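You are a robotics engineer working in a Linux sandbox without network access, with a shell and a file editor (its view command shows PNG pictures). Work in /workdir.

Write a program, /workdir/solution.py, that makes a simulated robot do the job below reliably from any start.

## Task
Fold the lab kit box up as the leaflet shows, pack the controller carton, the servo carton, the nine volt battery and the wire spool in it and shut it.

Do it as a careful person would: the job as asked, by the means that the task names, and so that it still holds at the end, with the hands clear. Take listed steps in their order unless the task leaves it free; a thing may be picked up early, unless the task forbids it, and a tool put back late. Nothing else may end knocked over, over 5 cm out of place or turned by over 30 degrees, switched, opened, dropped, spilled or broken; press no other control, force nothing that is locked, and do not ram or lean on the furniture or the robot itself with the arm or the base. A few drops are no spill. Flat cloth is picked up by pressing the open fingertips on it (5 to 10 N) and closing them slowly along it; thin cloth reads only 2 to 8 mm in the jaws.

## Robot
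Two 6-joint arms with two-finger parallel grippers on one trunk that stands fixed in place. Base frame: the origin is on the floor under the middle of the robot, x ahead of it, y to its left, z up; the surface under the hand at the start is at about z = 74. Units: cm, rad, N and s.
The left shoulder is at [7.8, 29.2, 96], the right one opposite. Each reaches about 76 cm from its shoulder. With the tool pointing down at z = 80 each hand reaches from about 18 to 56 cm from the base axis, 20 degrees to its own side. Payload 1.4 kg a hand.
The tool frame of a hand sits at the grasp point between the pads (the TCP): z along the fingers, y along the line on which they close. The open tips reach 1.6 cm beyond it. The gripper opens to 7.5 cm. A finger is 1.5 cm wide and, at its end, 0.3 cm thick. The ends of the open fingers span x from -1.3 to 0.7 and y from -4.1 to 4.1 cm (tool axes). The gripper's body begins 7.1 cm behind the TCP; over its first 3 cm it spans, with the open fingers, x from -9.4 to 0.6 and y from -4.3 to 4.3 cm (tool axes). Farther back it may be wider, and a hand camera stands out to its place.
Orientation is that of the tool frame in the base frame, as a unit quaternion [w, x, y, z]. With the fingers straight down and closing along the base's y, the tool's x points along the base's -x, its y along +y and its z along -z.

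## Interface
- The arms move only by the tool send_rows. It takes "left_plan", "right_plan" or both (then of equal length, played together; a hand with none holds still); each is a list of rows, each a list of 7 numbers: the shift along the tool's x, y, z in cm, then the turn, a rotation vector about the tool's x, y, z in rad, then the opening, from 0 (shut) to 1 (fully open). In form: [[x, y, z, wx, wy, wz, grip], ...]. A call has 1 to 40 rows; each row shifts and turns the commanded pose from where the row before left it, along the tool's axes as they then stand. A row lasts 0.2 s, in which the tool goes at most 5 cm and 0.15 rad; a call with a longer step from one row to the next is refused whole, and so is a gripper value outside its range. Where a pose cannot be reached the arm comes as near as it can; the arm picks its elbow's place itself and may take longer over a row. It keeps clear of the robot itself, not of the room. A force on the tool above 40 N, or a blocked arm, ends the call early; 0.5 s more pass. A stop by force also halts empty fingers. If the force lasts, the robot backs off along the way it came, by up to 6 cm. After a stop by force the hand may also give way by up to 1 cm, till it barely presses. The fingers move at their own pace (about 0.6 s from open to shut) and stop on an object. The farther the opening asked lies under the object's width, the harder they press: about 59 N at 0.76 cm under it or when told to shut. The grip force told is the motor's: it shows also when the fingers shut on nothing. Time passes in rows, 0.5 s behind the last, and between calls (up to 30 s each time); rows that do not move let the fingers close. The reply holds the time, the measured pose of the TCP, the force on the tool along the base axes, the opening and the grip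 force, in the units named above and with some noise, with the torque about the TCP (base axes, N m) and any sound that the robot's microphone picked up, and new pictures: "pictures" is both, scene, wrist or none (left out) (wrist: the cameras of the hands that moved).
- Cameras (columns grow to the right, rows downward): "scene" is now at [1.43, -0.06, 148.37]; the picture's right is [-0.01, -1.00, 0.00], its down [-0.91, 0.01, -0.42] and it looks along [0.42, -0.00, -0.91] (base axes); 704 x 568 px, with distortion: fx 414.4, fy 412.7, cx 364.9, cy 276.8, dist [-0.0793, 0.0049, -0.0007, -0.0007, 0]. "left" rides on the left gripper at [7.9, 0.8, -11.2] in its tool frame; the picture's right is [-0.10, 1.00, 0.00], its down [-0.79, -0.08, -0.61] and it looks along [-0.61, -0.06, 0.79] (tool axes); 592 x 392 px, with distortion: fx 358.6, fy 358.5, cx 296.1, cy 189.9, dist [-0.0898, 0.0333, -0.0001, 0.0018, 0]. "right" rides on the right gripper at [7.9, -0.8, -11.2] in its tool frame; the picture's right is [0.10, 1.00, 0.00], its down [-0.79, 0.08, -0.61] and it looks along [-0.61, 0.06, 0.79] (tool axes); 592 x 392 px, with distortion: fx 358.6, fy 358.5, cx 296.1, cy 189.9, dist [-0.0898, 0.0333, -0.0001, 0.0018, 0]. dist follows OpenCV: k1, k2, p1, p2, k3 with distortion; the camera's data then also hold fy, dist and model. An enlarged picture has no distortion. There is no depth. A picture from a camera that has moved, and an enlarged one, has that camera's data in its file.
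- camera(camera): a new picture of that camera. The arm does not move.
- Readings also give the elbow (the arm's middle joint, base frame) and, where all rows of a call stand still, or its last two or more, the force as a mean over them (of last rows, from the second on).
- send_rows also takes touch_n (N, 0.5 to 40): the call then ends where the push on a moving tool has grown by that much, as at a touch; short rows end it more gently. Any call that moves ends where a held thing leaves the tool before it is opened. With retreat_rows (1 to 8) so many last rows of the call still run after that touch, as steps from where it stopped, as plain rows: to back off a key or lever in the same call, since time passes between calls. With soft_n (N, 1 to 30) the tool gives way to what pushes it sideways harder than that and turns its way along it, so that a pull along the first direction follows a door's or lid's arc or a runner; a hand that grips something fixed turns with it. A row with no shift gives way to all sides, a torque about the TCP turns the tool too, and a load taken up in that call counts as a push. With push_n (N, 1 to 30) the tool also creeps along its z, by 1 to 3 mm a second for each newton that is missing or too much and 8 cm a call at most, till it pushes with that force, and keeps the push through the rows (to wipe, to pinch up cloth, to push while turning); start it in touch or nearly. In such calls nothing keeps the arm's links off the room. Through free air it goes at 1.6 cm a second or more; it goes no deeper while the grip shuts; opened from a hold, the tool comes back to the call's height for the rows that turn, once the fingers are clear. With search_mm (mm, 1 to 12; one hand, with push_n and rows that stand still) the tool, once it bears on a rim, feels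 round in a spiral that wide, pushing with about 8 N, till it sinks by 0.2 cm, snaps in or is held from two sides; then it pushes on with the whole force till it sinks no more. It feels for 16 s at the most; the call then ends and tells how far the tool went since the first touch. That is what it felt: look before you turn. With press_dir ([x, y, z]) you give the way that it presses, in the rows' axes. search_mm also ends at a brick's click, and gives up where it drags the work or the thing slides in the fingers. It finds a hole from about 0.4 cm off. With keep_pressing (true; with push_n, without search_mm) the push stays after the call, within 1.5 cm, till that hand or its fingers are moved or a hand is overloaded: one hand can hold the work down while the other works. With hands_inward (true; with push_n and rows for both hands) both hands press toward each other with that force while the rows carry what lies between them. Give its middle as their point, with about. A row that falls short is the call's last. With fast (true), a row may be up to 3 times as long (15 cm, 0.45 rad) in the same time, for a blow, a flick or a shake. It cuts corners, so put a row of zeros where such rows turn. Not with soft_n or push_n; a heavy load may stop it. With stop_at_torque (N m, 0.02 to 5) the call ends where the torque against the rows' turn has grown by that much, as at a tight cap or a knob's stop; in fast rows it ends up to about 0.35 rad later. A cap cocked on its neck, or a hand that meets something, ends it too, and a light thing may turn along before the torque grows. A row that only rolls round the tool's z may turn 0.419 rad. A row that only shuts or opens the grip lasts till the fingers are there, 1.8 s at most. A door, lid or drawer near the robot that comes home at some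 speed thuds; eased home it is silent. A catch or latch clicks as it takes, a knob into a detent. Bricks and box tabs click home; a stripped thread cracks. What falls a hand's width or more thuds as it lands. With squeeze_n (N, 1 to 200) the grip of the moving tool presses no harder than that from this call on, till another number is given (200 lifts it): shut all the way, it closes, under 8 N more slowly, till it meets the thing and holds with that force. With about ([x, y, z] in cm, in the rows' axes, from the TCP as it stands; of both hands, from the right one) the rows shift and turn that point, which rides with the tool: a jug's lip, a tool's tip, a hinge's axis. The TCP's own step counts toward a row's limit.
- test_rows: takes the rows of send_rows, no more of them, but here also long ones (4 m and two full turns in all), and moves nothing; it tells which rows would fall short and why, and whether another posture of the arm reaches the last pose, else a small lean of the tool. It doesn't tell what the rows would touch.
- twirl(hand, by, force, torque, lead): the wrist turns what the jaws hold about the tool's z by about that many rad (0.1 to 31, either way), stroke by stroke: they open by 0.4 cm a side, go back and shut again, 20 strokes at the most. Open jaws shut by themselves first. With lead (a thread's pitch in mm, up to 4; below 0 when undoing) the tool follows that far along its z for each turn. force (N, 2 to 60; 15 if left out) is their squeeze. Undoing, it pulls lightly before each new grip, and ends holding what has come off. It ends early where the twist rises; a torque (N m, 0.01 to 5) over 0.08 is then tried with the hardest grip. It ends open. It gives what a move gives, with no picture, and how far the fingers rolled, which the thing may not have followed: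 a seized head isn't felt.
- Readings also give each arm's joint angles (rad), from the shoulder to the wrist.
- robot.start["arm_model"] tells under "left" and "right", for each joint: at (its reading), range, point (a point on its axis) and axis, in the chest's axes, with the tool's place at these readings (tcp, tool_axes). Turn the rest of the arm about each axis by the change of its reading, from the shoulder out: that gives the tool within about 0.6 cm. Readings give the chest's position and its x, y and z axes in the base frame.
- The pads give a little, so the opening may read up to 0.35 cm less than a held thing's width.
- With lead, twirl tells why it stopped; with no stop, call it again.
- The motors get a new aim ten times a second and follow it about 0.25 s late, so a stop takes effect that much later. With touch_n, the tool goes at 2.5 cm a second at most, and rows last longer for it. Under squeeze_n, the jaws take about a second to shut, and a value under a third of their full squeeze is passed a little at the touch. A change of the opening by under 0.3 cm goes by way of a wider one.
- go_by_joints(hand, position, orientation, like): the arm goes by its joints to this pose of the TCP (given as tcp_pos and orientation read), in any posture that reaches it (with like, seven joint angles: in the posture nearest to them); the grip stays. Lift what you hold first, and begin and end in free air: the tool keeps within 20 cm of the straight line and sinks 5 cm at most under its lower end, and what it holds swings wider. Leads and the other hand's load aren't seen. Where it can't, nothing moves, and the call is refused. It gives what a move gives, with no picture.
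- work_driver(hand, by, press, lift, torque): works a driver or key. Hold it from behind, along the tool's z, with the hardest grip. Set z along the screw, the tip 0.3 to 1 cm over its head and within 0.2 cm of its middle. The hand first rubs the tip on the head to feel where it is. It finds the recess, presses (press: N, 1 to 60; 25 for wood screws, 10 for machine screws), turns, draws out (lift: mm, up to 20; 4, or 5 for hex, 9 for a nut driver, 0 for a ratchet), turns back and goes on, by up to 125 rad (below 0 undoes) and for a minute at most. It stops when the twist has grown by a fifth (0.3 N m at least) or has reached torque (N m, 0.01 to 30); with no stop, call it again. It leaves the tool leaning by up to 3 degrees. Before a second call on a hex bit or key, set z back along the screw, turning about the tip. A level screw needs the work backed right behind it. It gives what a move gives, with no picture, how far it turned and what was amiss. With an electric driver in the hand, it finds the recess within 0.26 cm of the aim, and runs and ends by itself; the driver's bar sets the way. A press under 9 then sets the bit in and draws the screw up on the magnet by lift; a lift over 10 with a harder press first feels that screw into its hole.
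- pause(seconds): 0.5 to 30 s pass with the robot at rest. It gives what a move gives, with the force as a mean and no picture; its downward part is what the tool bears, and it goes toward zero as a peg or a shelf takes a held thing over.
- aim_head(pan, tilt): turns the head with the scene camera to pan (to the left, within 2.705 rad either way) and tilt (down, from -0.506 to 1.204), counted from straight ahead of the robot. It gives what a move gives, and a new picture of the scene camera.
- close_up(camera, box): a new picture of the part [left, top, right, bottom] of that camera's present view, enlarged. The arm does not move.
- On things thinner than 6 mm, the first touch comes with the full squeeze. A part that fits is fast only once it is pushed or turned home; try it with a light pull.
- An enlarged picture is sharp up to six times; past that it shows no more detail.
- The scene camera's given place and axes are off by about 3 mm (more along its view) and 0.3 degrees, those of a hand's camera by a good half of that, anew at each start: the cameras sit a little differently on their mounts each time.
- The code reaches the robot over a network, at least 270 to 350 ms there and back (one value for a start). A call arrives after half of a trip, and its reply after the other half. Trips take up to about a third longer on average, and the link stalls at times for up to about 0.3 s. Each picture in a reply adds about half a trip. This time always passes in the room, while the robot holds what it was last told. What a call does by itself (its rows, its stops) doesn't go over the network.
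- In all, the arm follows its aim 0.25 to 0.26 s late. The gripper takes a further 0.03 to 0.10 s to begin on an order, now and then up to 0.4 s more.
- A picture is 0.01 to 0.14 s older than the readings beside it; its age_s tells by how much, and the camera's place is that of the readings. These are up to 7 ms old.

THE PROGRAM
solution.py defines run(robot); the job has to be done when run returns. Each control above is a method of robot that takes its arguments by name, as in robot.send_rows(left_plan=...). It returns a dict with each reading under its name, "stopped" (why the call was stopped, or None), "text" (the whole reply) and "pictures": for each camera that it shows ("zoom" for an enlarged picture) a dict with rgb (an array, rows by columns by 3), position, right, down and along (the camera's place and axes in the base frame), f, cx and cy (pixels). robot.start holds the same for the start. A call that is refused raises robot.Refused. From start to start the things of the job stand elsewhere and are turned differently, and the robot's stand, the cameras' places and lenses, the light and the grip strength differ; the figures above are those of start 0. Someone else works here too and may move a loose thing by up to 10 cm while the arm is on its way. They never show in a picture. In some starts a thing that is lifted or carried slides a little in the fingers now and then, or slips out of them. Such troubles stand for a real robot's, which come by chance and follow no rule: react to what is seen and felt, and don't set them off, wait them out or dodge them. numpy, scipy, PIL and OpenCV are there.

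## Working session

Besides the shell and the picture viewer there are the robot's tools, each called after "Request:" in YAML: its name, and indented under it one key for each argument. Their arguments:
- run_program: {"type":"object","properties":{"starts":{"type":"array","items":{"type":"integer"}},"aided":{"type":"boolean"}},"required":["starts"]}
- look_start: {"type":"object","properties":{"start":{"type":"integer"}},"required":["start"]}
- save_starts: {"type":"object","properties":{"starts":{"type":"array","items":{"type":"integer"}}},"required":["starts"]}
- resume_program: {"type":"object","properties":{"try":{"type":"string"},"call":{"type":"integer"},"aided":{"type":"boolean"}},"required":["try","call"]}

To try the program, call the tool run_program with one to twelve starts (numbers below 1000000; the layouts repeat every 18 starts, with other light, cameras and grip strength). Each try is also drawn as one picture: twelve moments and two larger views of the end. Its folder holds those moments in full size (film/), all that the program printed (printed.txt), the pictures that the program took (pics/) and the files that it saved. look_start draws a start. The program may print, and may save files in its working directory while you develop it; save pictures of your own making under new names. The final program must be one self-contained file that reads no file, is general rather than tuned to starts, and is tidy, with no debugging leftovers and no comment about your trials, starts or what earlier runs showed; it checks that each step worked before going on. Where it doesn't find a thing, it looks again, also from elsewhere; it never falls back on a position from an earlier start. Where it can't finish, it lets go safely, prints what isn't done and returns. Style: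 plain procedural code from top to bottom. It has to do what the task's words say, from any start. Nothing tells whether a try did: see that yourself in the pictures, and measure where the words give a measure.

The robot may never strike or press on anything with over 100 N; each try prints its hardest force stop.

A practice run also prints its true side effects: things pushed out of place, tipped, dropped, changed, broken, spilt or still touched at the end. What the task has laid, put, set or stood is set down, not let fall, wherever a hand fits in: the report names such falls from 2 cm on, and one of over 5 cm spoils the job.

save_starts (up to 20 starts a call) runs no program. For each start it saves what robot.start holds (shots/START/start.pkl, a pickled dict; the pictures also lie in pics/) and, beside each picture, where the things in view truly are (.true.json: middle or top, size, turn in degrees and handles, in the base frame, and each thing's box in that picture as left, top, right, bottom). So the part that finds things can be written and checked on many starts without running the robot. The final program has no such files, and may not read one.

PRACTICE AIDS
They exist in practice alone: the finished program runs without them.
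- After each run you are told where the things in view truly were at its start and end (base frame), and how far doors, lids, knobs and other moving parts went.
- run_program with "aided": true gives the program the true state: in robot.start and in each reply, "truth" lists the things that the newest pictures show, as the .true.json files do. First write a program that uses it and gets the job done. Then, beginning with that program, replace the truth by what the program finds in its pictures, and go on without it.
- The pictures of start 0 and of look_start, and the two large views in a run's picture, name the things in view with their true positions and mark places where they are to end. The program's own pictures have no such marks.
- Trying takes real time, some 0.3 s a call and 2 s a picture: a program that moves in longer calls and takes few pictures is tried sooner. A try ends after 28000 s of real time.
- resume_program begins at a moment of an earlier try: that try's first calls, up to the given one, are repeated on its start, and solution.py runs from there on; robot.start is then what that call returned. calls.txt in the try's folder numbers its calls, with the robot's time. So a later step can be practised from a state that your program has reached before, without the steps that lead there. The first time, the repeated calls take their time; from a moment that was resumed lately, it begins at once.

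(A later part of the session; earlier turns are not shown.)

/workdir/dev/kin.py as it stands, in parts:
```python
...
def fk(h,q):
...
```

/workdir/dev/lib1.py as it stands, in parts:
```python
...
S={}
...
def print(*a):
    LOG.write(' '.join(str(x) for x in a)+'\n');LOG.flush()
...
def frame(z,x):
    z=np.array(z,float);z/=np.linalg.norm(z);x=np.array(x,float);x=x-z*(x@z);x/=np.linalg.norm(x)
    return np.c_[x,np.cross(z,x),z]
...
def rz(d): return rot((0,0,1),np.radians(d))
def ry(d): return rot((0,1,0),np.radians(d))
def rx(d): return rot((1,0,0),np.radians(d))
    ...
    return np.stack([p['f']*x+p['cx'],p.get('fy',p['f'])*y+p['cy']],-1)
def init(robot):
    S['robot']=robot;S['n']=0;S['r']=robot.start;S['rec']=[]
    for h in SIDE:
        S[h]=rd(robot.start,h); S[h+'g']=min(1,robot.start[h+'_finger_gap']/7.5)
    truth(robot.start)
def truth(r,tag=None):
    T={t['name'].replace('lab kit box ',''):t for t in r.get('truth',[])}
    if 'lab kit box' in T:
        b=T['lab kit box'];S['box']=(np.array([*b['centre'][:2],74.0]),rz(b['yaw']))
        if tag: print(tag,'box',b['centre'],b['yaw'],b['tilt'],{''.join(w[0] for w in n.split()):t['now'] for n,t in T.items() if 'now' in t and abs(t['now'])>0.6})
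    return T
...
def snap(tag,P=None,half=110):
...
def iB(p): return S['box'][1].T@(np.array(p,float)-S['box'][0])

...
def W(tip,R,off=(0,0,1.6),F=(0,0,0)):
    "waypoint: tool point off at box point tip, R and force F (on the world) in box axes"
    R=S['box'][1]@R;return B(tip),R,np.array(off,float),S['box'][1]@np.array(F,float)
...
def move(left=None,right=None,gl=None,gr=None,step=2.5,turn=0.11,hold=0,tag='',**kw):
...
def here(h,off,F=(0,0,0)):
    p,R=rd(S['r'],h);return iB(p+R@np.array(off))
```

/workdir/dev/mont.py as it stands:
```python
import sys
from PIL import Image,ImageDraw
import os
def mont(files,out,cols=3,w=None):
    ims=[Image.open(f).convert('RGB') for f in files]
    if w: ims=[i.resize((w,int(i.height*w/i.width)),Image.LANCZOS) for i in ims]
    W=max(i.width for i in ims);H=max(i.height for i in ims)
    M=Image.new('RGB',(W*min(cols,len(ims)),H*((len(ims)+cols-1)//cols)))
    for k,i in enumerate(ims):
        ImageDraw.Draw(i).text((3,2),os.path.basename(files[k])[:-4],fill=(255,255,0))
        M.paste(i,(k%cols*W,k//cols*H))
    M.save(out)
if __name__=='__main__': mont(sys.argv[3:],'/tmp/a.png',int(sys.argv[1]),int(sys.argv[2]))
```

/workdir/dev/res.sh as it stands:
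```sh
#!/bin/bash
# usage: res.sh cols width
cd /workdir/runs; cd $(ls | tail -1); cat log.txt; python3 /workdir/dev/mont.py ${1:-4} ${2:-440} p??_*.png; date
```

Request:
run_program:
  starts: [17]
  aided: true

```text
start 17: the program ran to its end; ended at 32 s after 19 calls; force stops 0; side effects: kit box is still touched; picture: runs/010_start17/film.png
truly, at the start (base frame, cm): lab kit box middle [42.3, 5.2, 74.1], turned -85.0 degrees; controller carton middle [34.1, 37.4, 75.0], turned 147.0 degrees; lab kit box inside top [42.5, 5.3, 74.3], turned -85.0 degrees; servo carton middle [45.9, 29.2, 75.0], turned 92.0 degrees; nine volt battery middle [34.3, -15.4, 74.8], turned 24.0 degrees; wire spool middle [43.7, -24.8, 75.0], turned -83.0 degrees; lab kit box right front ear middle [33.2, -7.9, 74.1], turned to -0.0 degrees (shut 90.0, open 0.0); lab kit box right side middle [43.4, -7.0, 74.1], turned to 0.0 degrees (shut 90.0, open 0.0); lab kit box front wall middle [32.0, 4.3, 74.1], turned to -0.0 degrees (shut 90.0, open 0.0); lab kit box wall top middle [29.0, 4.0, 74.1], turned to -0.0 degrees (shut 90.0, open 0.0); lab kit box inner wall middle [26.1, 3.8, 74.1], turned to -0.0 degrees (shut 90.0, open 0.0); lab kit box right back ear middle [53.6, -6.1, 74.1], turned to 0.0 degrees (shut 90.0, open 0.0); lab kit box left front ear middle [31.0, 16.6, 74.1], turned to -0.0 degrees (shut 90.0, open 0.0); lab kit box back wall middle [52.6, 6.2, 74.1], turned to -0.0 degrees (shut 90.0, open 0.0); lab kit box left side middle [41.2, 17.5, 74.1], turned to 0.0 degrees (shut 90.0, open 0.0); lab kit box right lid wing middle [63.7, -4.1, 74.1], turned to 0.0 degrees (shut 90.0, open 0.0)
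truly, at the end (base frame, cm): lab kit box middle [42.3, 5.3, 74.1], turned -85.0 degrees; controller carton middle [34.1, 37.4, 75.0], turned 147.0 degrees; lab kit box inside top [42.5, 5.3, 74.3], turned -85.0 degrees; servo carton middle [45.9, 29.2, 75.0], turned 92.0 degrees; nine volt battery middle [34.3, -15.4, 74.8], turned 24.0 degrees; wire spool middle [43.7, -24.8, 75.0], turned -83.0 degrees; lab kit box left side middle [41.2, 17.5, 74.1], turned to 0.0 degrees (shut 90.0, open 0.0); lab kit box right side middle [43.4, -7.0, 74.2], turned to 0.3 degrees (shut 90.0, open 0.0); lab kit box left back ear middle [51.4, 18.4, 74.2], turned to 0.0 degrees (shut 90.0, open 0.0); lab kit box left front ear middle [31.0, 16.6, 74.2], turned to 0.0 degrees (shut 90.0, open 0.0); lab kit box back wall middle [52.6, 6.2, 74.1], turned to 0.0 degrees (shut 90.0, open 0.0); lab kit box right back ear middle [53.6, -6.1, 74.2], turned to 0.0 degrees (shut 90.0, open 0.0); lab kit box right front ear middle [33.2, -7.9, 74.2], turned to -0.0 degrees (shut 90.0, open 0.0); lab kit box front wall middle [32.0, 4.3, 74.2], turned to 0.0 degrees (shut 90.0, open 0.0); lab kit box wall top middle [29.0, 4.1, 74.2], turned to -0.0 degrees (shut 90.0, open 0.0); lab kit box inner wall middle [26.1, 3.8, 74.2], turned to -0.0 degrees (shut 90.0, open 0.0)
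truly, parts that move: lab kit box right front ear turns from 90 (shut) to 0 (open) degrees: -0 at the start, -0 to -0 on the way, -0 at the end; lab kit box right side turns from 90 (shut) to 0 (open) degrees: 0 at the start, 0 to 5.9 on the way, 0.3 at the end; lab kit box front wall turns from 90 (shut) to 0 (open) degrees: -0 at the start, -0 to -0 on the way, 0 at the end; lab kit box wall top turns from 90 (shut) to 0 (open) degrees: -0 at the start, -0 to -0 on the way, -0 at the end; lab kit box inner wall turns from 90 (shut) to 0 (open) degrees: -0 at the start, -0 to -0 on the way, -0 at the end; lab kit box right back ear turns from 90 (shut) to 0 (open) degrees: 0 at the start, 0 to 0 on the way, 0 at the end; lab kit box left front ear turns from 90 (shut) to 0 (open) degrees: -0 at the start, -0 to -0 on the way, 0 at the end; lab kit box back wall turns from 90 (shut) to 0 (open) degrees: -0 at the start, -0 to -0 on the way, 0 at the end
```

```bash
/workdir/dev/res.sh 3 450
```

```text
hold l at [-5.89  0.09  0.47] err [0.11 0.09 0.17] F [0 1 2] gap 0.0
      T box [42.3, 5.2, 74.1] -85.0 0 {}
hold l at [-6.1   0.04  0.1 ] err [-0.1   0.04 -0.2 ] F [-1 -2 17] gap 0.0
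      T box [42.3, 5.2, 74.1] -85.0 0 {}
  s t=8 box [42.3, 5.2, 74.1] -85.0 0 {}
over r at [15.9   0.06  2.06] err [-0.1   0.06  0.06] F [ 2 -6  0] gap 7.5
      T box [42.3, 5.2, 74.1] -85.0 0 {}
down r at [15.97  0.03  0.03] err [-0.03  0.03  0.23] F [2 1 6] gap 7.49
      T box [42.3, 5.2, 74.1] -85.0 0 {}
in r at [14.59  0.02  0.05] err [0.09 0.02 0.25] F [ 8 -7  4] gap 7.5
      T box [42.3, 5.2, 74.1] -85.0 0 {}
press r at [14.48  0.06  0.17] err [-0.12  0.06  0.12] F [ 5  4 -2] gap 7.5
      T box [42.3, 5.2, 74.1] -85.0 0 {}
10 r at [14.45  0.04  0.75] err [-0.06  0.04 -0.16] F [ 8  1 -3] gap 7.5
      T box [42.3, 5.2, 74.1] -85.0 0 {'rs': 5.9}
20 r at [10.58  0.    2.82] err [-3.72  0.    1.08] F [-2  5 -2] gap 7.5
      T box [42.3, 5.3, 74.1] -85.0 0 {}
  w t=18 box [42.3, 5.3, 74.1] -85.0 0 {}
30 r at [11.17 -0.44  3.64] err [-2.76 -0.44  1.12] F [1 1 1] gap 7.5
      T box [42.3, 5.3, 74.1] -85.0 0 {}
  w t=21 box [42.3, 5.3, 74.1] -85.0 0 {}
45 r at [10.92 -0.72  3.62] err [-2.22 -0.72  0.07] F [ 1  3 -2] gap 7.5
      T box [42.3, 5.3, 74.1] -85.0 0 {}
  w t=24 box [42.3, 5.3, 74.1] -85.0 0 {}
  s t=24 box [42.3, 5.3, 74.1] -85.0 0 {}
rel r at [16.82  0.41  2.68] err [-0.18  0.41  0.68] F [ 0 -2  2] gap 7.5
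      T box [42.3, 5.3, 74.1] -85.0 0 {}
rel r at [16.87  0.41  2.65] err [-0.13  0.41  0.65] F [-2 -2  2] gap 7.5
      T box [42.3, 5.3, 74.1] -85.0 0 {}
  s t=32 box [42.3, 5.3, 74.1] -85.0 0 {}
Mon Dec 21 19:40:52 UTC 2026
```

View /tmp/a.png

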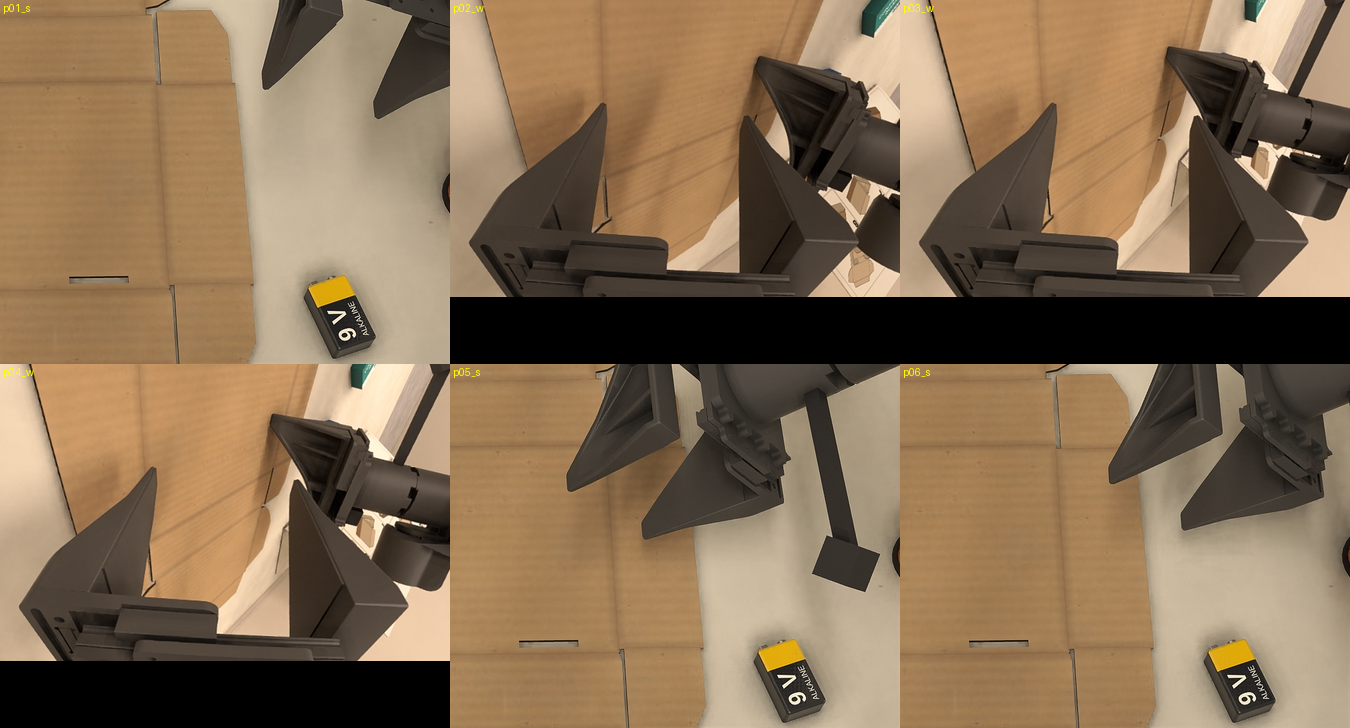

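```bash
cd /workdir/dev; cat > e2.py <<'E'
def run(robot):
    init(robot)
    D=frame([0,0,-1],[0,-1,0])   # camera toward the box's front; tool y = -u
    L=ry(-25)@D
    move(left=W((-6,0,10),L),right=W((18,0,10),ry(25)@D),gl=0)
    move(left=[W((-6,0,.3),L),W((-6,0,.3),L,F=(0,0,-20))])
    snap('s',(14,0,0),70)
    o1=(0,-3.8,1.6)
    X=frame([0,0,-1],[1,0,0])   # camera outward, flared side leads
    opts=[('t6',ry(6)@D,o1,1,7),('t12',ry(12)@D,o1,1,7),('t12 10N',ry(12)@D,o1,1,10),('t20',ry(20)@D,o1,1,7),
      ('t12 x+15',ry(12)@rx(15)@D,o1,1,7),('t12 x-15',ry(12)@rx(-15)@D,o1,1,7),('t12 x-30',ry(12)@rx(-30)@D,o1,1,7),
      ('shut t0',D,(0,.3,1.6),0,7),('shut t10',ry(10)@D,(0,.3,1.6),0,7),('shut yaw45',rz(45)@D,(0,0,1.6),0,7),
      ('narrow0',X,(-.4,0,1.6),0,7),('narrow15',ry(15)@X,(-.4,0,1.6),0,7),('narrow30',ry(30)@X,(-.4,0,1.6),0,7)]
    for name,R,off,g,Fr in opts:
        move(right=[W((17,0,3),R,off),W((16.2,0,1),R,off),W((16.2,0,0),R,off,(0,0,-2))],gr=g)
        move(right=W((14.6,0,-.1),R,off,(-5,0,-1)),step=.4)
        e=here('right',off);L=e[0]-9.65
        def arc(a,Fr=Fr,Ft=2.5):
            c,s=np.cos(np.radians(a)),np.sin(np.radians(a))
            return W((9.65+L*c,0,e[2]+L*s),R,off,(-Fr*c-Ft*s,0,-Fr*s+Ft*c))
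        r=move(right=[arc(0,Ft=-1)]+[arc(a) for a in (4,8,12,16,20)])
        a=[truth2(r)];p=here('right',off)
        for i in range(2): a.append(truth2(robot.pause(seconds=.5)))
        print(name,e,p,a)
        move(right=W((18,0,2),R,off))
def truth2(r):
    return [t['now'] for t in r['truth'] if t['name']=='lab kit box right side']
E
cat kin.py lib1.py e2.py > ../solution.py
```

```text
(no output)
```

Request:
run_program:
  starts: [17]
  aided: true

```text
start 17: the program ran to its end; ended at 140 s after 81 calls; force stops 0; side effects: kit box is still touched; picture: runs/011_start17/film.png
truly, at the start (base frame, cm): lab kit box middle [42.3, 5.2, 74.1], turned -85.0 degrees; controller carton middle [34.1, 37.4, 75.0], turned 147.0 degrees; lab kit box inside top [42.5, 5.3, 74.3], turned -85.0 degrees; servo carton middle [45.9, 29.2, 75.0], turned 92.0 degrees; nine volt battery middle [34.3, -15.4, 74.8], turned 24.0 degrees; wire spool middle [43.7, -24.8, 75.0], turned -83.0 degrees; lab kit box right front ear middle [33.2, -7.9, 74.1], turned to -0.0 degrees (shut 90.0, open 0.0); lab kit box right side middle [43.4, -7.0, 74.1], turned to 0.0 degrees (shut 90.0, open 0.0); lab kit box front wall middle [32.0, 4.3, 74.1], turned to -0.0 degrees (shut 90.0, open 0.0); lab kit box wall top middle [29.0, 4.0, 74.1], turned to -0.0 degrees (shut 90.0, open 0.0); lab kit box inner wall middle [26.1, 3.8, 74.1], turned to -0.0 degrees (shut 90.0, open 0.0); lab kit box right back ear middle [53.6, -6.1, 74.1], turned to 0.0 degrees (shut 90.0, open 0.0); lab kit box left front ear middle [31.0, 16.6, 74.1], turned to -0.0 degrees (shut 90.0, open 0.0); lab kit box back wall middle [52.6, 6.2, 74.1], turned to -0.0 degrees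 (shut 90.0, open 0.0); lab kit box left side middle [41.2, 17.5, 74.1], turned to 0.0 degrees (shut 90.0, open 0.0); lab kit box right lid wing middle [63.7, -4.1, 74.1], turned to 0.0 degrees (shut 90.0, open 0.0)
truly, at the end (base frame, cm): lab kit box middle [42.3, 5.3, 74.1], turned -85.0 degrees; controller carton middle [34.1, 37.4, 75.0], turned 147.0 degrees; lab kit box inside top [42.4, 5.3, 74.3], turned -85.0 degrees; servo carton middle [45.9, 29.2, 75.0], turned 92.0 degrees; nine volt battery middle [34.3, -15.4, 74.8], turned 24.0 degrees; wire spool middle [43.7, -24.8, 75.0], turned -83.0 degrees; lab kit box left side middle [41.2, 17.5, 74.2], turned to 0.1 degrees (shut 90.0, open 0.0); lab kit box right side middle [43.4, -7.0, 74.2], turned to 0.1 degrees (shut 90.0, open 0.0); lab kit box left back ear middle [51.4, 18.4, 74.2], turned to 0.1 degrees (shut 90.0, open 0.0); lab kit box left front ear middle [30.9, 16.6, 74.2], turned to 0.0 degrees (shut 90.0, open 0.0); lab kit box back wall middle [52.6, 6.2, 74.1], turned to 0.1 degrees (shut 90.0, open 0.0); lab kit box front wall middle [32.0, 4.3, 74.2], turned to 0.0 degrees (shut 90.0, open 0.0); lab kit box right back ear middle [53.6, -6.1, 74.2], turned to 0.0 degrees (shut 90.0, open 0.0); lab kit box wall top middle [29.0, 4.1, 74.2], turned to -0.0 degrees (shut 90.0, open 0.0); lab kit box right front ear middle [33.2, -7.9, 74.2], turned to -0.0 degrees (shut 90.0, open 0.0); lab kit box inner wall middle [26.1, 3.8, 74.2], turned to -0.0 degrees (shut 90.0, open 0.0)
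truly, parts that move: lab kit box right front ear turns from 90 (shut) to 0 (open) degrees: -0 at the start, -0 to -0 on the way, -0 at the end; lab kit box right side turns from 90 (shut) to 0 (open) degrees: 0 at the start, 0 to 11.3 on the way, 0.1 at the end; lab kit box front wall turns from 90 (shut) to 0 (open) degrees: -0 at the start, -0 to -0 on the way, 0 at the end; lab kit box wall top turns from 90 (shut) to 0 (open) degrees: -0 at the start, -0 to -0 on the way, -0 at the end; lab kit box inner wall turns from 90 (shut) to 0 (open) degrees: -0 at the start, -0 to -0 on the way, -0 at the end; lab kit box right back ear turns from 90 (shut) to 0 (open) degrees: 0 at the start, 0 to 0 on the way, 0 at the end; lab kit box left front ear turns from 90 (shut) to 0 (open) degrees: -0 at the start, -0 to -0 on the way, 0 at the end; lab kit box back wall turns from 90 (shut) to 0 (open) degrees: -0 at the start, -0 to 0.1 on the way, 0.1 at the end
```

```bash
/workdir/dev/res.sh 3 450
```

```text
  s t=7 box [42.3, 5.2, 74.1] -85.0 0 {}
t6 [14.57 -0.07  0.07] [14.41 -0.04  1.02] [[9.0], [9.2], [9.4]]
t12 [14.54  0.1   0.1 ] [10.16 -0.2   2.09] [[0.0], [0.0], [0.0]]
t12 10N [14.54 -0.06  0.09] [14.24 -0.04  1.23] [[10.8], [10.9], [11.0]]
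t20 [14.5   0.37  0.12] [10.21 -0.1   2.63] [[1.0], [1.0], [1.0]]
t12 x+15 [14.55 -0.25  0.11] [14.33 -0.24  1.18] [[11.1], [11.2], [11.3]]
t12 x-15 [14.51  0.18  0.4 ] [10.19 -0.54  2.02] [[0.1], [0.1], [0.1]]
UNREACH right  0 1 [0.38 1.5  0.24 1.69 1.28 0.21] -0.27564725214402963
UNREACH right  0 2 [0.38 1.52 0.24 1.76 1.26 0.19] -0.4337807268461702
UNREACH right  0 3 [0.38 1.54 0.24 1.83 1.25 0.16] -0.5907529254328565
UNREACH right  1 1 [0.4  1.58 0.24 1.79 1.24 0.17] -0.6062448038862724
UNREACH right  2 1 [0.4  1.59 0.24 1.77 1.24 0.17] -0.607438974347928
   >> right hand out of reach, approached as far as the arm can: row 2 (row 2: joint 4 at its end (1 is at the shoulder); short by 0.8 cm and 0.052 rad)
UNREACH right  0 1 [0.4  1.59 0.24 1.77 1.24 0.18] -0.6147553344301169
UNREACH right  0 2 [0.41 1.59 0.24 1.77 1.24 0.18] -0.622220008152889
UNREACH right  0 3 [0.41 1.59 0.24 1.76 1.23 0.19] -0.6298329840716055
UNREACH right  0 4 [0.42 1.59 0.24 1.76 1.23 0.19] -0.6375942517448885
UNREACH right  0 5 [0.42 1.59 0.24 1.76 1.23 0.2 ] -0.6455038017365926
UNREACH right  0 1 [0.42 1.57 0.24 1.78 1.23 0.2 ] -0.6467034264086335
UNREACH right  0 2 [0.43 1.55 0.24 1.8  1.23 0.2 ] -0.6503123550078165
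UNREACH right  1 1 [0.43 1.54 0.24 1.81 1.23 0.2 ] -0.6512608887911056
UNREACH right  2 1 [0.43 1.54 0.24 1.81 1.23 0.2 ] -0.6529517665256779
UNREACH right  3 1 [0.43 1.53 0.24 1.82 1.23 0.2 ] -0.6553772123020594
UNREACH right  4 1 [0.43 1.53 0.24 1.83 1.23 0.21] -0.658525762194021
UNREACH right  5 1 [0.43 1.52 0.24 1.83 1.23 0.21] -0.662382313223641
t12 x-30 [14.39 -1.73  2.42] [12.75 -2.84  6.98] [[0.1], [0.1], [0.1]]
UNREACH right  0 1 [0.4  1.54 0.24 1.82 1.24 0.18] -0.6117546365518758
UNREACH right  0 2 [0.36 1.56 0.24 1.81 1.26 0.14] -0.5682822759007329
UNREACH right  0 1 [0.37 1.53 0.24 1.76 1.3  0.18] -0.42424239930392305
UNREACH right  0 2 [0.37 1.51 0.24 1.7  1.35 0.21] -0.28134234453124063
shut t0 [12.87  2.7   3.97] [9.05 2.45 9.73] [[0.1], [0.1], [0.1]]
shut t10 [12.92  2.57  4.25] [ 9.32  2.14 10.27] [[0.1], [0.1], [0.1]]
shut yaw45 [12.48  3.05  3.83] [8.47 2.48 8.91] [[0.1], [0.1], [0.1]]
narrow0 [12.45  2.98  3.81] [8.23 2.8  9.11] [[0.1], [0.1], [0.1]]
narrow15 [12.76  2.75  4.14] [ 8.84  2.49 10.17] [[0.1], [0.1], [0.1]]
narrow30 [13.11  2.7   4.33] [ 9.77  1.83 10.59] [[0.1], [0.1], [0.1]]
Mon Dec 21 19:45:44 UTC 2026
```

```bash
cd /workdir/dev; cat > e2.py <<'E'
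def run(robot):
    init(robot)
    D=frame([0,0,-1],[0,-1,0])   # camera toward the box's front; tool y = -u
    L=ry(-25)@D
    move(left=W((-1,0,10),L),right=W((18,0,10),ry(25)@D),gl=0)
    move(left=[W((-1,0,.3),L),W((-1,0,.3),L,F=(0,0,-20))])
    snap('s',(14,0,0),70)
    o1=(0,-1.9,1.6)
    X=frame([0,0,-1],[1,0,0])   # camera outward, flared side leads
    opts=[('shut t5',ry(5)@rx(10)@D,(0,.3,1.6),0,11),
      ('narrow15',ry(15)@X,(-.4,0,1.6),0,11),('t12 x+15',ry(12)@rx(15)@D,o1,.5,11)]
    for name,R,off,g,Fr in opts:
        move(right=[W((17,0,3),R,off),W((16.2,0,1),R,off),W((16.2,0,0),R,off,(0,0,-2))],gr=g)
        move(right=W((14.6,0,-.1),R,off,(-5,0,-1)),step=.4)
        e=here('right',off);L=e[0]-9.65
        def arc(a,Fr=Fr,Ft=3):
            c,s=np.cos(np.radians(a)),np.sin(np.radians(a))
            return W((9.65+L*c,0,e[2]+L*s),R,off,(-Fr*c-Ft*s,0,-Fr*s+Ft*c))
        print(name,e)
        move(right=[arc(0,Ft=-1)])
        for a in range(10,61,10):
            r=move(right=[arc(a-5),arc(a)],hold=3)
            print(a,truth2(r),here('right',off),S['box'][1].T@r['right_mean force'],S['box'][1].T@r['right_ft_torque'],iB(S['tbox'][0]))
            if truth2(r)[0]<a/5: break
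        p=here('right',off)
        r=move(right=[W(p,R,off),W(p+[3,0,1],R,off),W((18,0,4),R,off)]);print('rel',truth2(r))
        r=robot.pause(seconds=5);print('rel',truth2(r))
        if truth2(r)[0]>6: break
    snap('s',(14,0,0),70)
def truth2(r):
    return [t['now'] for t in r['truth'] if t['name']=='lab kit box right side']
E
cat kin.py lib1.py e2.py > ../solution.py
```

```text
(no output)
```

Request:
run_program:
  starts: [17]
  aided: true

```text
start 17: the program ran to its end; ended at 80 s after 33 calls; force stops 0; side effects: kit box is still touched; picture: runs/012_start17/film.png
truly, at the start (base frame, cm): lab kit box middle [42.3, 5.2, 74.1], turned -85.0 degrees; controller carton middle [34.1, 37.4, 75.0], turned 147.0 degrees; lab kit box inside top [42.5, 5.3, 74.3], turned -85.0 degrees; servo carton middle [45.9, 29.2, 75.0], turned 92.0 degrees; nine volt battery middle [34.3, -15.4, 74.8], turned 24.0 degrees; wire spool middle [43.7, -24.8, 75.0], turned -83.0 degrees; lab kit box right front ear middle [33.2, -7.9, 74.1], turned to -0.0 degrees (shut 90.0, open 0.0); lab kit box right side middle [43.4, -7.0, 74.1], turned to 0.0 degrees (shut 90.0, open 0.0); lab kit box front wall middle [32.0, 4.3, 74.1], turned to -0.0 degrees (shut 90.0, open 0.0); lab kit box wall top middle [29.0, 4.0, 74.1], turned to -0.0 degrees (shut 90.0, open 0.0); lab kit box inner wall middle [26.1, 3.8, 74.1], turned to -0.0 degrees (shut 90.0, open 0.0); lab kit box right back ear middle [53.6, -6.1, 74.1], turned to 0.0 degrees (shut 90.0, open 0.0); lab kit box left front ear middle [31.0, 16.6, 74.1], turned to -0.0 degrees (shut 90.0, open 0.0); lab kit box back wall middle [52.6, 6.2, 74.1], turned to -0.0 degrees (shut 90.0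, open 0.0); lab kit box left side middle [41.2, 17.5, 74.1], turned to 0.0 degrees (shut 90.0, open 0.0); lab kit box right lid wing middle [63.7, -4.1, 74.1], turned to 0.0 degrees (shut 90.0, open 0.0)
truly, at the end (base frame, cm): lab kit box middle [42.3, 5.4, 74.1], turned -85.0 degrees; controller carton middle [34.1, 37.4, 75.0], turned 147.0 degrees; lab kit box inside top [42.4, 5.4, 74.3], turned -85.0 degrees; servo carton middle [45.9, 29.2, 75.0], turned 92.0 degrees; nine volt battery middle [34.3, -15.4, 74.8], turned 24.0 degrees; wire spool middle [43.7, -24.8, 75.0], turned -83.0 degrees; lab kit box right side middle [43.3, -6.8, 74.7], turned to 11.5 degrees (shut 90.0, open 0.0); lab kit box left side middle [41.2, 17.6, 74.2], turned to 0.1 degrees (shut 90.0, open 0.0); lab kit box back wall middle [52.5, 6.3, 74.1], turned to 0.1 degrees (shut 90.0, open 0.0); lab kit box front wall middle [32.0, 4.4, 74.1], turned to 0.0 degrees (shut 90.0, open 0.0); lab kit box right front ear middle [33.1, -7.7, 74.7], turned to 0.0 degrees (shut 90.0, open 0.0); lab kit box right back ear middle [53.6, -5.9, 74.7], turned to 0.1 degrees (shut 90.0, open 0.0); lab kit box wall top middle [29.0, 4.2, 74.2], turned to -0.0 degrees (shut 90.0, open 0.0); lab kit box left back ear middle [51.4, 18.5, 74.2], turned to 0.1 degrees (shut 90.0, open 0.0); lab kit box left front ear middle [30.9, 16.7, 74.2], turned to -0.0 degrees (shut 90.0, open 0.0); lab kit box inner wall middle [26.1, 3.9, 74.2], turned to -0.0 degrees (shut 90.0, open 0.0)
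truly, parts that move: lab kit box right front ear turns from 90 (shut) to 0 (open) degrees: -0 at the start, -0 to -0 on the way, 0 at the end; lab kit box right side turns from 90 (shut) to 0 (open) degrees: 0 at the start, 0 to 30 on the way, 11.5 at the end; lab kit box front wall turns from 90 (shut) to 0 (open) degrees: -0 at the start, -0 to -0 on the way, 0 at the end; lab kit box wall top turns from 90 (shut) to 0 (open) degrees: -0 at the start, -0 to -0 on the way, -0 at the end; lab kit box inner wall turns from 90 (shut) to 0 (open) degrees: -0 at the start, -0 to -0 on the way, -0 at the end; lab kit box right back ear turns from 90 (shut) to 0 (open) degrees: 0 at the start, 0 to 0.1 on the way, 0.1 at the end; lab kit box left front ear turns from 90 (shut) to 0 (open) degrees: -0 at the start, -0 to -0 on the way, -0 at the end; lab kit box back wall turns from 90 (shut) to 0 (open) degrees: -0 at the start, -0 to 0.1 on the way, 0.1 at the end
```

```bash
/workdir/dev/res.sh 3 450
```

```text
  s t=7 box [42.3, 5.2, 74.1] -85.0 0 {}
shut t5 [14.45 -0.22  0.1 ]
10 [4.4] [14.17 -0.17  0.66] [12.17 -0.85 -2.84] [ 0.06 -0.11  0.07] [-0.1   0.01  0.  ]
20 [9.5] [14.11 -0.18  1.13] [11.75 -0.05 -3.  ] [ 0.08 -0.08  0.04] [-0.1   0.01  0.  ]
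30 [12.7] [14.03 -0.21  1.44] [12.29 -1.02 -2.52] [ 0.06 -0.09  0.07] [-0.1   0.01  0.  ]
40 [15.0] [13.98 -0.23  1.61] [11.88 -0.05 -2.88] [ 0.06 -0.09  0.13] [-0.1   0.01  0.  ]
50 [18.4] [13.88 -0.26  1.92] [11.51 -0.59 -1.96] [ 0.1  -0.03  0.11] [-0.1   0.01  0.  ]
60 [3.2] [ 8.12 -1.21  3.11] [ 0.94 -2.62 -0.77] [ 0.04 -0.07  0.01] [-0.1   0.01  0.  ]
rel [3.3]
rel [3.3]
narrow15 [14.66  0.19  0.21]
10 [3.2] [7.32 0.83 3.12] [-0.75  0.16 -1.37] [-0.07 -0.05  0.04] [-0.1   0.01  0.  ]
20 [3.2] [7.22 0.84 3.51] [-0.99  1.61 -1.99] [ 0.03 -0.03 -0.01] [-0.1   0.01  0.  ]
rel [3.2]
rel [3.2]
t12 x+15 [14.42 -0.2   0.12]
10 [10.5] [14.07 -0.17  1.03] [11.43  0.51 -2.4 ] [ 0.06 -0.13  0.1 ] [-0.1   0.01  0.  ]
20 [14.1] [14.02 -0.18  1.34] [12.47 -0.76 -2.1 ] [ 0.06 -0.13  0.07] [-0.1   0.01  0.  ]
30 [18.3] [13.9  -0.2   1.73] [11.8  -0.05 -2.24] [ 0.07 -0.12  0.11] [-0.1   0.01  0.  ]
40 [20.7] [13.84 -0.23  1.92] [11.16  1.83 -2.15] [ 0.13 -0.09  0.11] [-0.2   0.02  0.  ]
50 [25.2] [13.71 -0.27  2.29] [10.79  0.46 -1.36] [ 0.09 -0.11  0.08] [-0.2   0.02  0.  ]
60 [30.0] [13.57 -0.29  2.64] [11.   -0.12 -0.66] [ 0.1 -0.1  0.1] [-0.2   0.02  0.  ]
rel [11.5]
rel [11.5]
  s t=73 box [42.3, 5.4, 74.1] -85.0 0 {'rs': 11.5}
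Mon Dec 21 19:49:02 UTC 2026
```

```bash
cd /workdir/dev; python3 - <<'E'
import pickle,numpy as np
from kin import *
np.set_printoptions(precision=2,suppress=True,linewidth=200)
X=[];Y=[]
for d in ('009_start17','009_start1'):
  for h,n,dd,q,m,F,T in pickle.load(open(f'../runs/{d}/rec.pkl','rb')):
    P,R,A=fk(h,m);J=np.cross(A,P[-1]-P[[0,1,2,3,4,4]])/100
    X.append(J@F+A@T);Y.append(m-q)
X=np.array(X);Y=np.array(Y)
for j in range(6):
    k=(X[:,j]@Y[:,j])/(Y[:,j]@Y[:,j]);print(j,k,np.std(X[:,j]/k-Y[:,j])*1000,np.mean(X[:,j]/k-Y[:,j])*1000)
s=open('lib1.py').read()
s=s.replace("def init(robot):\n","""class Count:
    def __init__(s,r): s.r=r;s.start=r.start;s.Refused=r.Refused
    def __getattr__(s,k):
        def f(**kw):
            S['calls']+=1;return getattr(s.r,k)(**kw)
        return f
def mark(name):
    print('MARK',name,S['calls']);pickle.dump({k:v for k,v in S.items() if k not in('robot','r')},open('mark_%s.pkl'%name,'wb'))
def init(robot):
    robot=Count(robot);S['calls']=0
    if 'STATE' in globals():
        S.update(pickle.loads(STATE));S['robot']=robot;S['r']=robot.start;S['n']=0;return robot
""").replace("    truth(robot.start)\n","    truth(robot.start);return robot\n")
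s+='''
def ang(*names):
    T={''.join(w[0] for w in t['name'].replace('lab kit box ','').split()):t['now'] for t in S['r']['truth'] if 'now' in t}
    return [T.get(n) for n in names]
'''
open('lib1.py','w').write(s)
E
cat > mk.sh <<'E'
#!/bin/bash
# mk.sh exp.py [run mark]
cd /workdir/dev; cat kin.py lib1.py $1 > ../solution.py
if [ -n "$2" ]; then python3 -c "
import glob,pickle
b=open(glob.glob('/workdir/runs/$2*/mark_$3.pkl')[0],'rb').read();print('STATE=',repr(b))
import sys;print('call',pickle.loads(b)['calls'],file=sys.stderr)" >> ../solution.py; fi; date
E
chmod +x mk.sh
cat > e2.py <<'E'
D=frame([0,0,-1],[0,-1,0])   # camera toward the box's front; tool y = -u
def side_fold(s,h,o):
    L=ry(-25*s)@D
    move(**{o:W((-3*s,0,10),L),h:W((18*s,0,10),ry(25*s)@D),'g'+o[0]:0,'g'+h[0]:.5})
    move(**{o:[W((-3*s,0,.3),L),W((-3*s,0,.3),L,F=(0,0,-22))]})
    snap('s',(0,0,0),90)
    R=ry(12*s)@rx(15)@D;off=(0,-1.9*s,1.6)
    move(**{h:[W((17*s,0,3),R,off),W((16.2*s,0,1),R,off),W((16.2*s,0,0),R,off,(0,0,-2))]})
    move(**{h:W((14.6*s,0,-.1),R,off,(-5*s,0,-1))},step=.4)
    e=here(h,off);L=e[0]*s-9.65
    def arc(a,Ft=3.5):
        c,n=np.cos(np.radians(a)),np.sin(np.radians(a))
        return W((s*(9.65+L*c),0,e[2]+L*n),R,off,(-11*s,0,Ft*(1-a/25)))
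    move(**{h:[arc(0,-1)]+[arc(a) for a in range(4,41,4)]},tag='lift')
    p=here(h,off)
    move(**{h:[W(p,R,off),W(p+[3*s,0,1],R,off),W((18*s,0,4),R,off)],'g'+h[0]:0},tag='rel')
    R=ry(45*s)@D
    def tip(a,F=4):
        c,n=np.cos(np.radians(a)),np.sin(np.radians(a));r=4.2
        return W((s*(9.65+r*c+.5*n),0,.15+r*n-.5*c),R,F=(-F*n*s,0,F*c))
    move(**{h:[W((17*s,0,.6),R),W((14.3*s,0,.6),R)]},step=1,tag='under')
    a0=20
    for a in (60,90,105,115) if s==1 else (115,):
        move(**{h:[tip(b) for b in range(a0,a+1,5)]},tag='fold%d'%a)
        a0=a-40
        move(**{h:tip(a0,0)},tag='back')
    move(**{h:W((17*s,0,8),R)})
    snap('s',(0,0,0),90)
def run(robot):
    robot=init(robot)
    side_fold(1,'right','left');mark('r')
    move(left=[W((-3,0,.3),ry(-25)@D),W((-3,0,10),ry(-25)@D)])
    move(left=W((-18,0,10),ry(-25)@D))
    side_fold(-1,'left','right');mark('l')
E
./mk.sh e2.py
```

```text
0 45.06532182875566 7.713672138503324 0.15213255878538862
1 15.955727213689576 28.36619342749197 3.536278933080985
2 63.52806360446723 11.282804421805807 -1.9420318718537584
3 14.49144275916193 41.059402212970795 3.210438686844621
4 2.1283408039451883 86.53920438653982 -4.433085295194995
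5 5.314885006065988 9.890494514930403 -1.351965684991689
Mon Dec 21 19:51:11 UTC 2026
```

Request:
run_program:
  starts: [17]
  aided: true

```text
start 17: the program ran to its end; ended at 73 s after 32 calls; force stops 0; side effects: kit box is still touched; picture: runs/013_start17/film.png
truly, at the start (base frame, cm): lab kit box middle [42.3, 5.2, 74.1], turned -85.0 degrees; controller carton middle [34.1, 37.4, 75.0], turned 147.0 degrees; lab kit box inside top [42.5, 5.3, 74.3], turned -85.0 degrees; servo carton middle [45.9, 29.2, 75.0], turned 92.0 degrees; nine volt battery middle [34.3, -15.4, 74.8], turned 24.0 degrees; wire spool middle [43.7, -24.8, 75.0], turned -83.0 degrees; lab kit box right front ear middle [33.2, -7.9, 74.1], turned to -0.0 degrees (shut 90.0, open 0.0); lab kit box right side middle [43.4, -7.0, 74.1], turned to 0.0 degrees (shut 90.0, open 0.0); lab kit box front wall middle [32.0, 4.3, 74.1], turned to -0.0 degrees (shut 90.0, open 0.0); lab kit box wall top middle [29.0, 4.0, 74.1], turned to -0.0 degrees (shut 90.0, open 0.0); lab kit box inner wall middle [26.1, 3.8, 74.1], turned to -0.0 degrees (shut 90.0, open 0.0); lab kit box right back ear middle [53.6, -6.1, 74.1], turned to 0.0 degrees (shut 90.0, open 0.0); lab kit box left front ear middle [31.0, 16.6, 74.1], turned to -0.0 degrees (shut 90.0, open 0.0); lab kit box back wall middle [52.6, 6.2, 74.1], turned to -0.0 degrees (shut 90.0, open 0.0); lab kit box left side middle [41.2, 17.5, 74.1], turned to 0.0 degrees (shut 90.0, open 0.0); lab kit box right lid wing middle [63.7, -4.1, 74.1], turned to 0.0 degrees (shut 90.0, open 0.0)
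truly, at the end (base frame, cm): lab kit box middle [42.3, 5.2, 74.1], turned -85.0 degrees; controller carton middle [34.1, 37.4, 75.0], turned 147.0 degrees; lab kit box inside top [42.5, 5.2, 74.3], turned -85.0 degrees; servo carton middle [45.9, 29.2, 75.0], turned 92.0 degrees; nine volt battery middle [34.3, -15.4, 74.8], turned 24.0 degrees; wire spool middle [43.7, -24.8, 75.0], turned -83.0 degrees; lab kit box right side middle [43.4, -7.0, 74.2], turned to 0.4 degrees (shut 90.0, open 0.0); lab kit box left side middle [41.2, 17.5, 74.2], turned to 0.3 degrees (shut 90.0, open 0.0); lab kit box back wall middle [52.6, 6.2, 74.1], turned to 0.1 degrees (shut 90.0, open 0.0); lab kit box front wall middle [32.0, 4.3, 74.1], turned to 0.0 degrees (shut 90.0, open 0.0); lab kit box right back ear middle [53.6, -6.1, 74.2], turned to 0.1 degrees (shut 90.0, open 0.0); lab kit box right front ear middle [33.2, -8.0, 74.2], turned to 0.0 degrees (shut 90.0, open 0.0); lab kit box wall top middle [29.0, 4.0, 74.2], turned to -0.0 degrees (shut 90.0, open 0.0); lab kit box left back ear middle [51.4, 18.4, 74.2], turned to 0.1 degrees (shut 90.0, open 0.0); lab kit box left front ear middle [31.0, 16.5, 74.2], turned to 0.0 degrees (shut 90.0, open 0.0); lab kit box inner wall middle [26.1, 3.8, 74.2], turned to -0.0 degrees (shut 90.0, open 0.0)
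truly, parts that move: lab kit box right front ear turns from 90 (shut) to 0 (open) degrees: -0 at the start, -0 to -0 on the way, 0 at the end; lab kit box right side turns from 90 (shut) to 0 (open) degrees: 0 at the start, 0 to 0.5 on the way, 0.4 at the end; lab kit box front wall turns from 90 (shut) to 0 (open) degrees: -0 at the start, -0 to -0 on the way, 0 at the end; lab kit box wall top turns from 90 (shut) to 0 (open) degrees: -0 at the start, -0 to -0 on the way, -0 at the end; lab kit box inner wall turns from 90 (shut) to 0 (open) degrees: -0 at the start, -0 to -0 on the way, -0 at the end; lab kit box right back ear turns from 90 (shut) to 0 (open) degrees: 0 at the start, 0 to 0.1 on the way, 0.1 at the end; lab kit box left front ear turns from 90 (shut) to 0 (open) degrees: -0 at the start, -0 to -0 on the way, 0 at the end; lab kit box back wall turns from 90 (shut) to 0 (open) degrees: -0 at the start, -0 to 0.1 on the way, 0.1 at the end
```

```bash
/workdir/dev/res.sh 4 450
```

```text
  s t=8 box [42.3, 5.2, 74.1] -85.0 0 {}
lift r at [7.05 0.15 4.68] err [-6.33  0.15  1.45] F [ 1 -1 -2] gap 3.8
      T box [42.3, 5.2, 74.1] -85.0 0 {}
rel r at [17.86  0.19  3.96] err [-0.14  0.19 -0.04] F [-2  5 -2] gap 0.0
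      T box [42.3, 5.2, 74.1] -85.0 0 {}
under r at [14.26  0.09  1.06] err [-0.04  0.09  0.46] F [ 1 -2  0] gap 0.0
      T box [42.3, 5.2, 74.1] -85.0 0 {}
fold60 r at [10.79 -0.4   4.66] err [-1.39 -0.4   1.13] F [ 1  5 -3] gap 0.0
      T box [42.3, 5.2, 74.1] -85.0 0 {}
back r at [13.58 -0.03  1.47] err [-0.18 -0.03  0.35] F [ 0 -1  1] gap 0.0
      T box [42.3, 5.2, 74.1] -85.0 0 {}
fold90 r at [ 8.71 -0.08  5.18] err [-1.44 -0.08  0.83] F [ 1 -1 -1] gap 0.0
      T box [42.3, 5.2, 74.1] -85.0 0 {}
back r at [12.59  0.02  3.49] err [-0.14  0.02  0.45] F [-1  2  1] gap 0.0
      T box [42.3, 5.2, 74.1] -85.0 0 {}
fold105 r at [ 7.86 -0.06  4.88] err [-1.19 -0.06  0.54] F [ 1 -1  1] gap 0.0
      T box [42.3, 5.2, 74.1] -85.0 0 {}
back r at [11.74  0.01  4.04] err [-0.13  0.01  0.3 ] F [ 0 -1  1] gap 0.0
      T box [42.3, 5.2, 74.1] -85.0 0 {}
fold115 r at [ 7.21 -0.08  4.34] err [-1.12 -0.08  0.18] F [0 1 0] gap 0.0
      T box [42.3, 5.2, 74.1] -85.0 0 {}
back r at [11.16 -0.17  3.99] err [-0.06 -0.17 -0.08] F [0 3 0] gap 0.0
      T box [42.3, 5.2, 74.1] -85.0 0 {}
  s t=40 box [42.3, 5.2, 74.1] -85.0 0 {}
MARK r 18
  s t=51 box [42.3, 5.2, 74.1] -85.0 0 {}
lift l at [-7.68  0.51  4.65] err [5.65 0.51 1.29] F [ 0  1 -2] gap 3.82
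      T box [42.3, 5.2, 74.1] -85.0 0 {}
rel l at [-18.02   0.17   4.09] err [-0.02  0.17  0.09] F [ 1  4 -2] gap 0.01
      T box [42.3, 5.2, 74.1] -85.0 0 {}
under l at [-14.29   0.06   0.74] err [0.01 0.06 0.14] F [-1  1 -1] gap 0.01
      T box [42.3, 5.2, 74.1] -85.0 0 {}
fold115 l at [-7.5  -0.21  4.25] err [ 0.83 -0.21  0.08] F [-1 -1  2] gap 0.01
      T box [42.3, 5.2, 74.1] -85.0 0 {}
back l at [-11.07   0.15   4.2 ] err [0.15 0.15 0.12] F [ 1 -1  0] gap 0.01
      T box [42.3, 5.2, 74.1] -85.0 0 {}
  s t=72 box [42.3, 5.2, 74.1] -85.0 0 {}
MARK l 32
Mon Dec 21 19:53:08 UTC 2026
```

View /tmp/a.png

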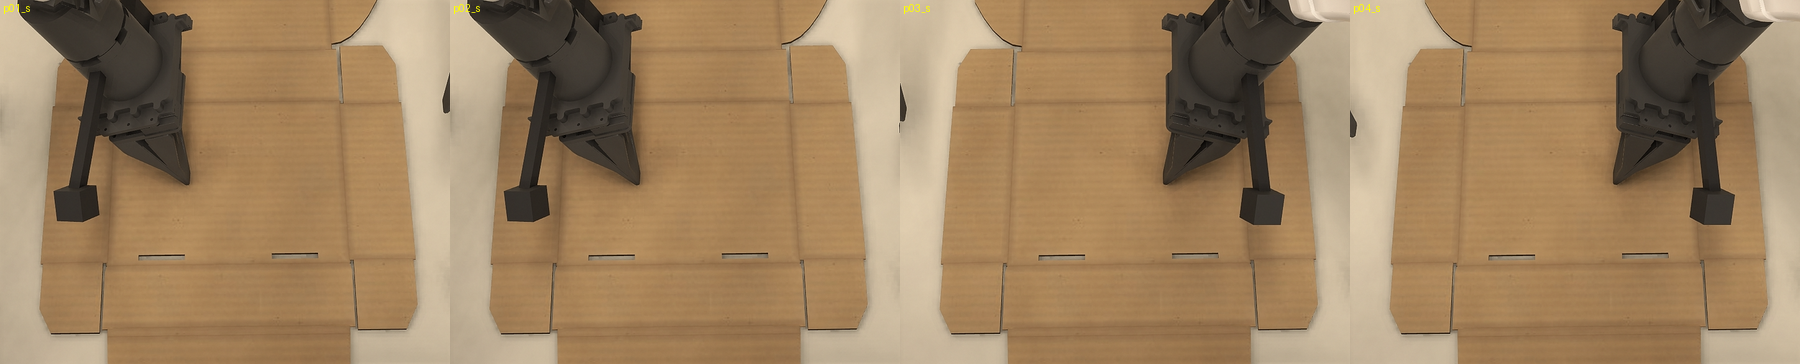

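```bash
cd /workdir/runs/004_start17; python3 - <<'E'
import pickle,numpy as np,cv2,sys
outs=[]
def proj(p,P):
    d=np.asarray(P,float)-p['position'];z=d@p['along'];x=d@p['right']/z;y=d@p['down']/z
    return np.stack([p['f']*x+p['cx'],p['f']*y+p['cy']],-1)
for n,plane in (('g1','yz'),('g3','yz'),('g9','xz'),('g11','xz')):
    q=pickle.load(open(n+'.pkl','rb'));p,R=q['tool']
    v=R.T@(p-q['position']);print(n,v/np.linalg.norm(v))
    s=70
    A,Z=np.meshgrid(np.arange(-3,3,1/s),np.arange(-4,3,1/s))
    if plane=='yz':
        P=p+(A[...,None]+(0 if n=='g1' else -3.75*np.sign(R[:,1]@q['down'])))*R[:,1]+Z[...,None]*R[:,2]
    else: P=p+A[...,None]*R[:,0]+Z[...,None]*R[:,2]+(0 if n=='g9' else 3.75*np.sign(v[1]))*R[:,1]
    uv=proj(q,P).astype('f');im=cv2.remap(q['rgb'],uv[...,0],uv[...,1],cv2.INTER_CUBIC)
    im=(255*(im/255.)**.6).astype(np.uint8)
    im[::s]=(255,0,0);im[:,::s]=(255,0,0);outs.append(im)
cv2.imwrite('/tmp/a.png',np.hstack(outs)[...,::-1])
E
```

```text
g1 [ 0.97811637 -0.10605702 -0.17899799]
g3 [ 0.97649658 -0.10944732 -0.18567635]
g9 [ 0.67189844  0.72304545 -0.16049223]
g11 [ 0.67110285  0.72386199 -0.16013989]
```

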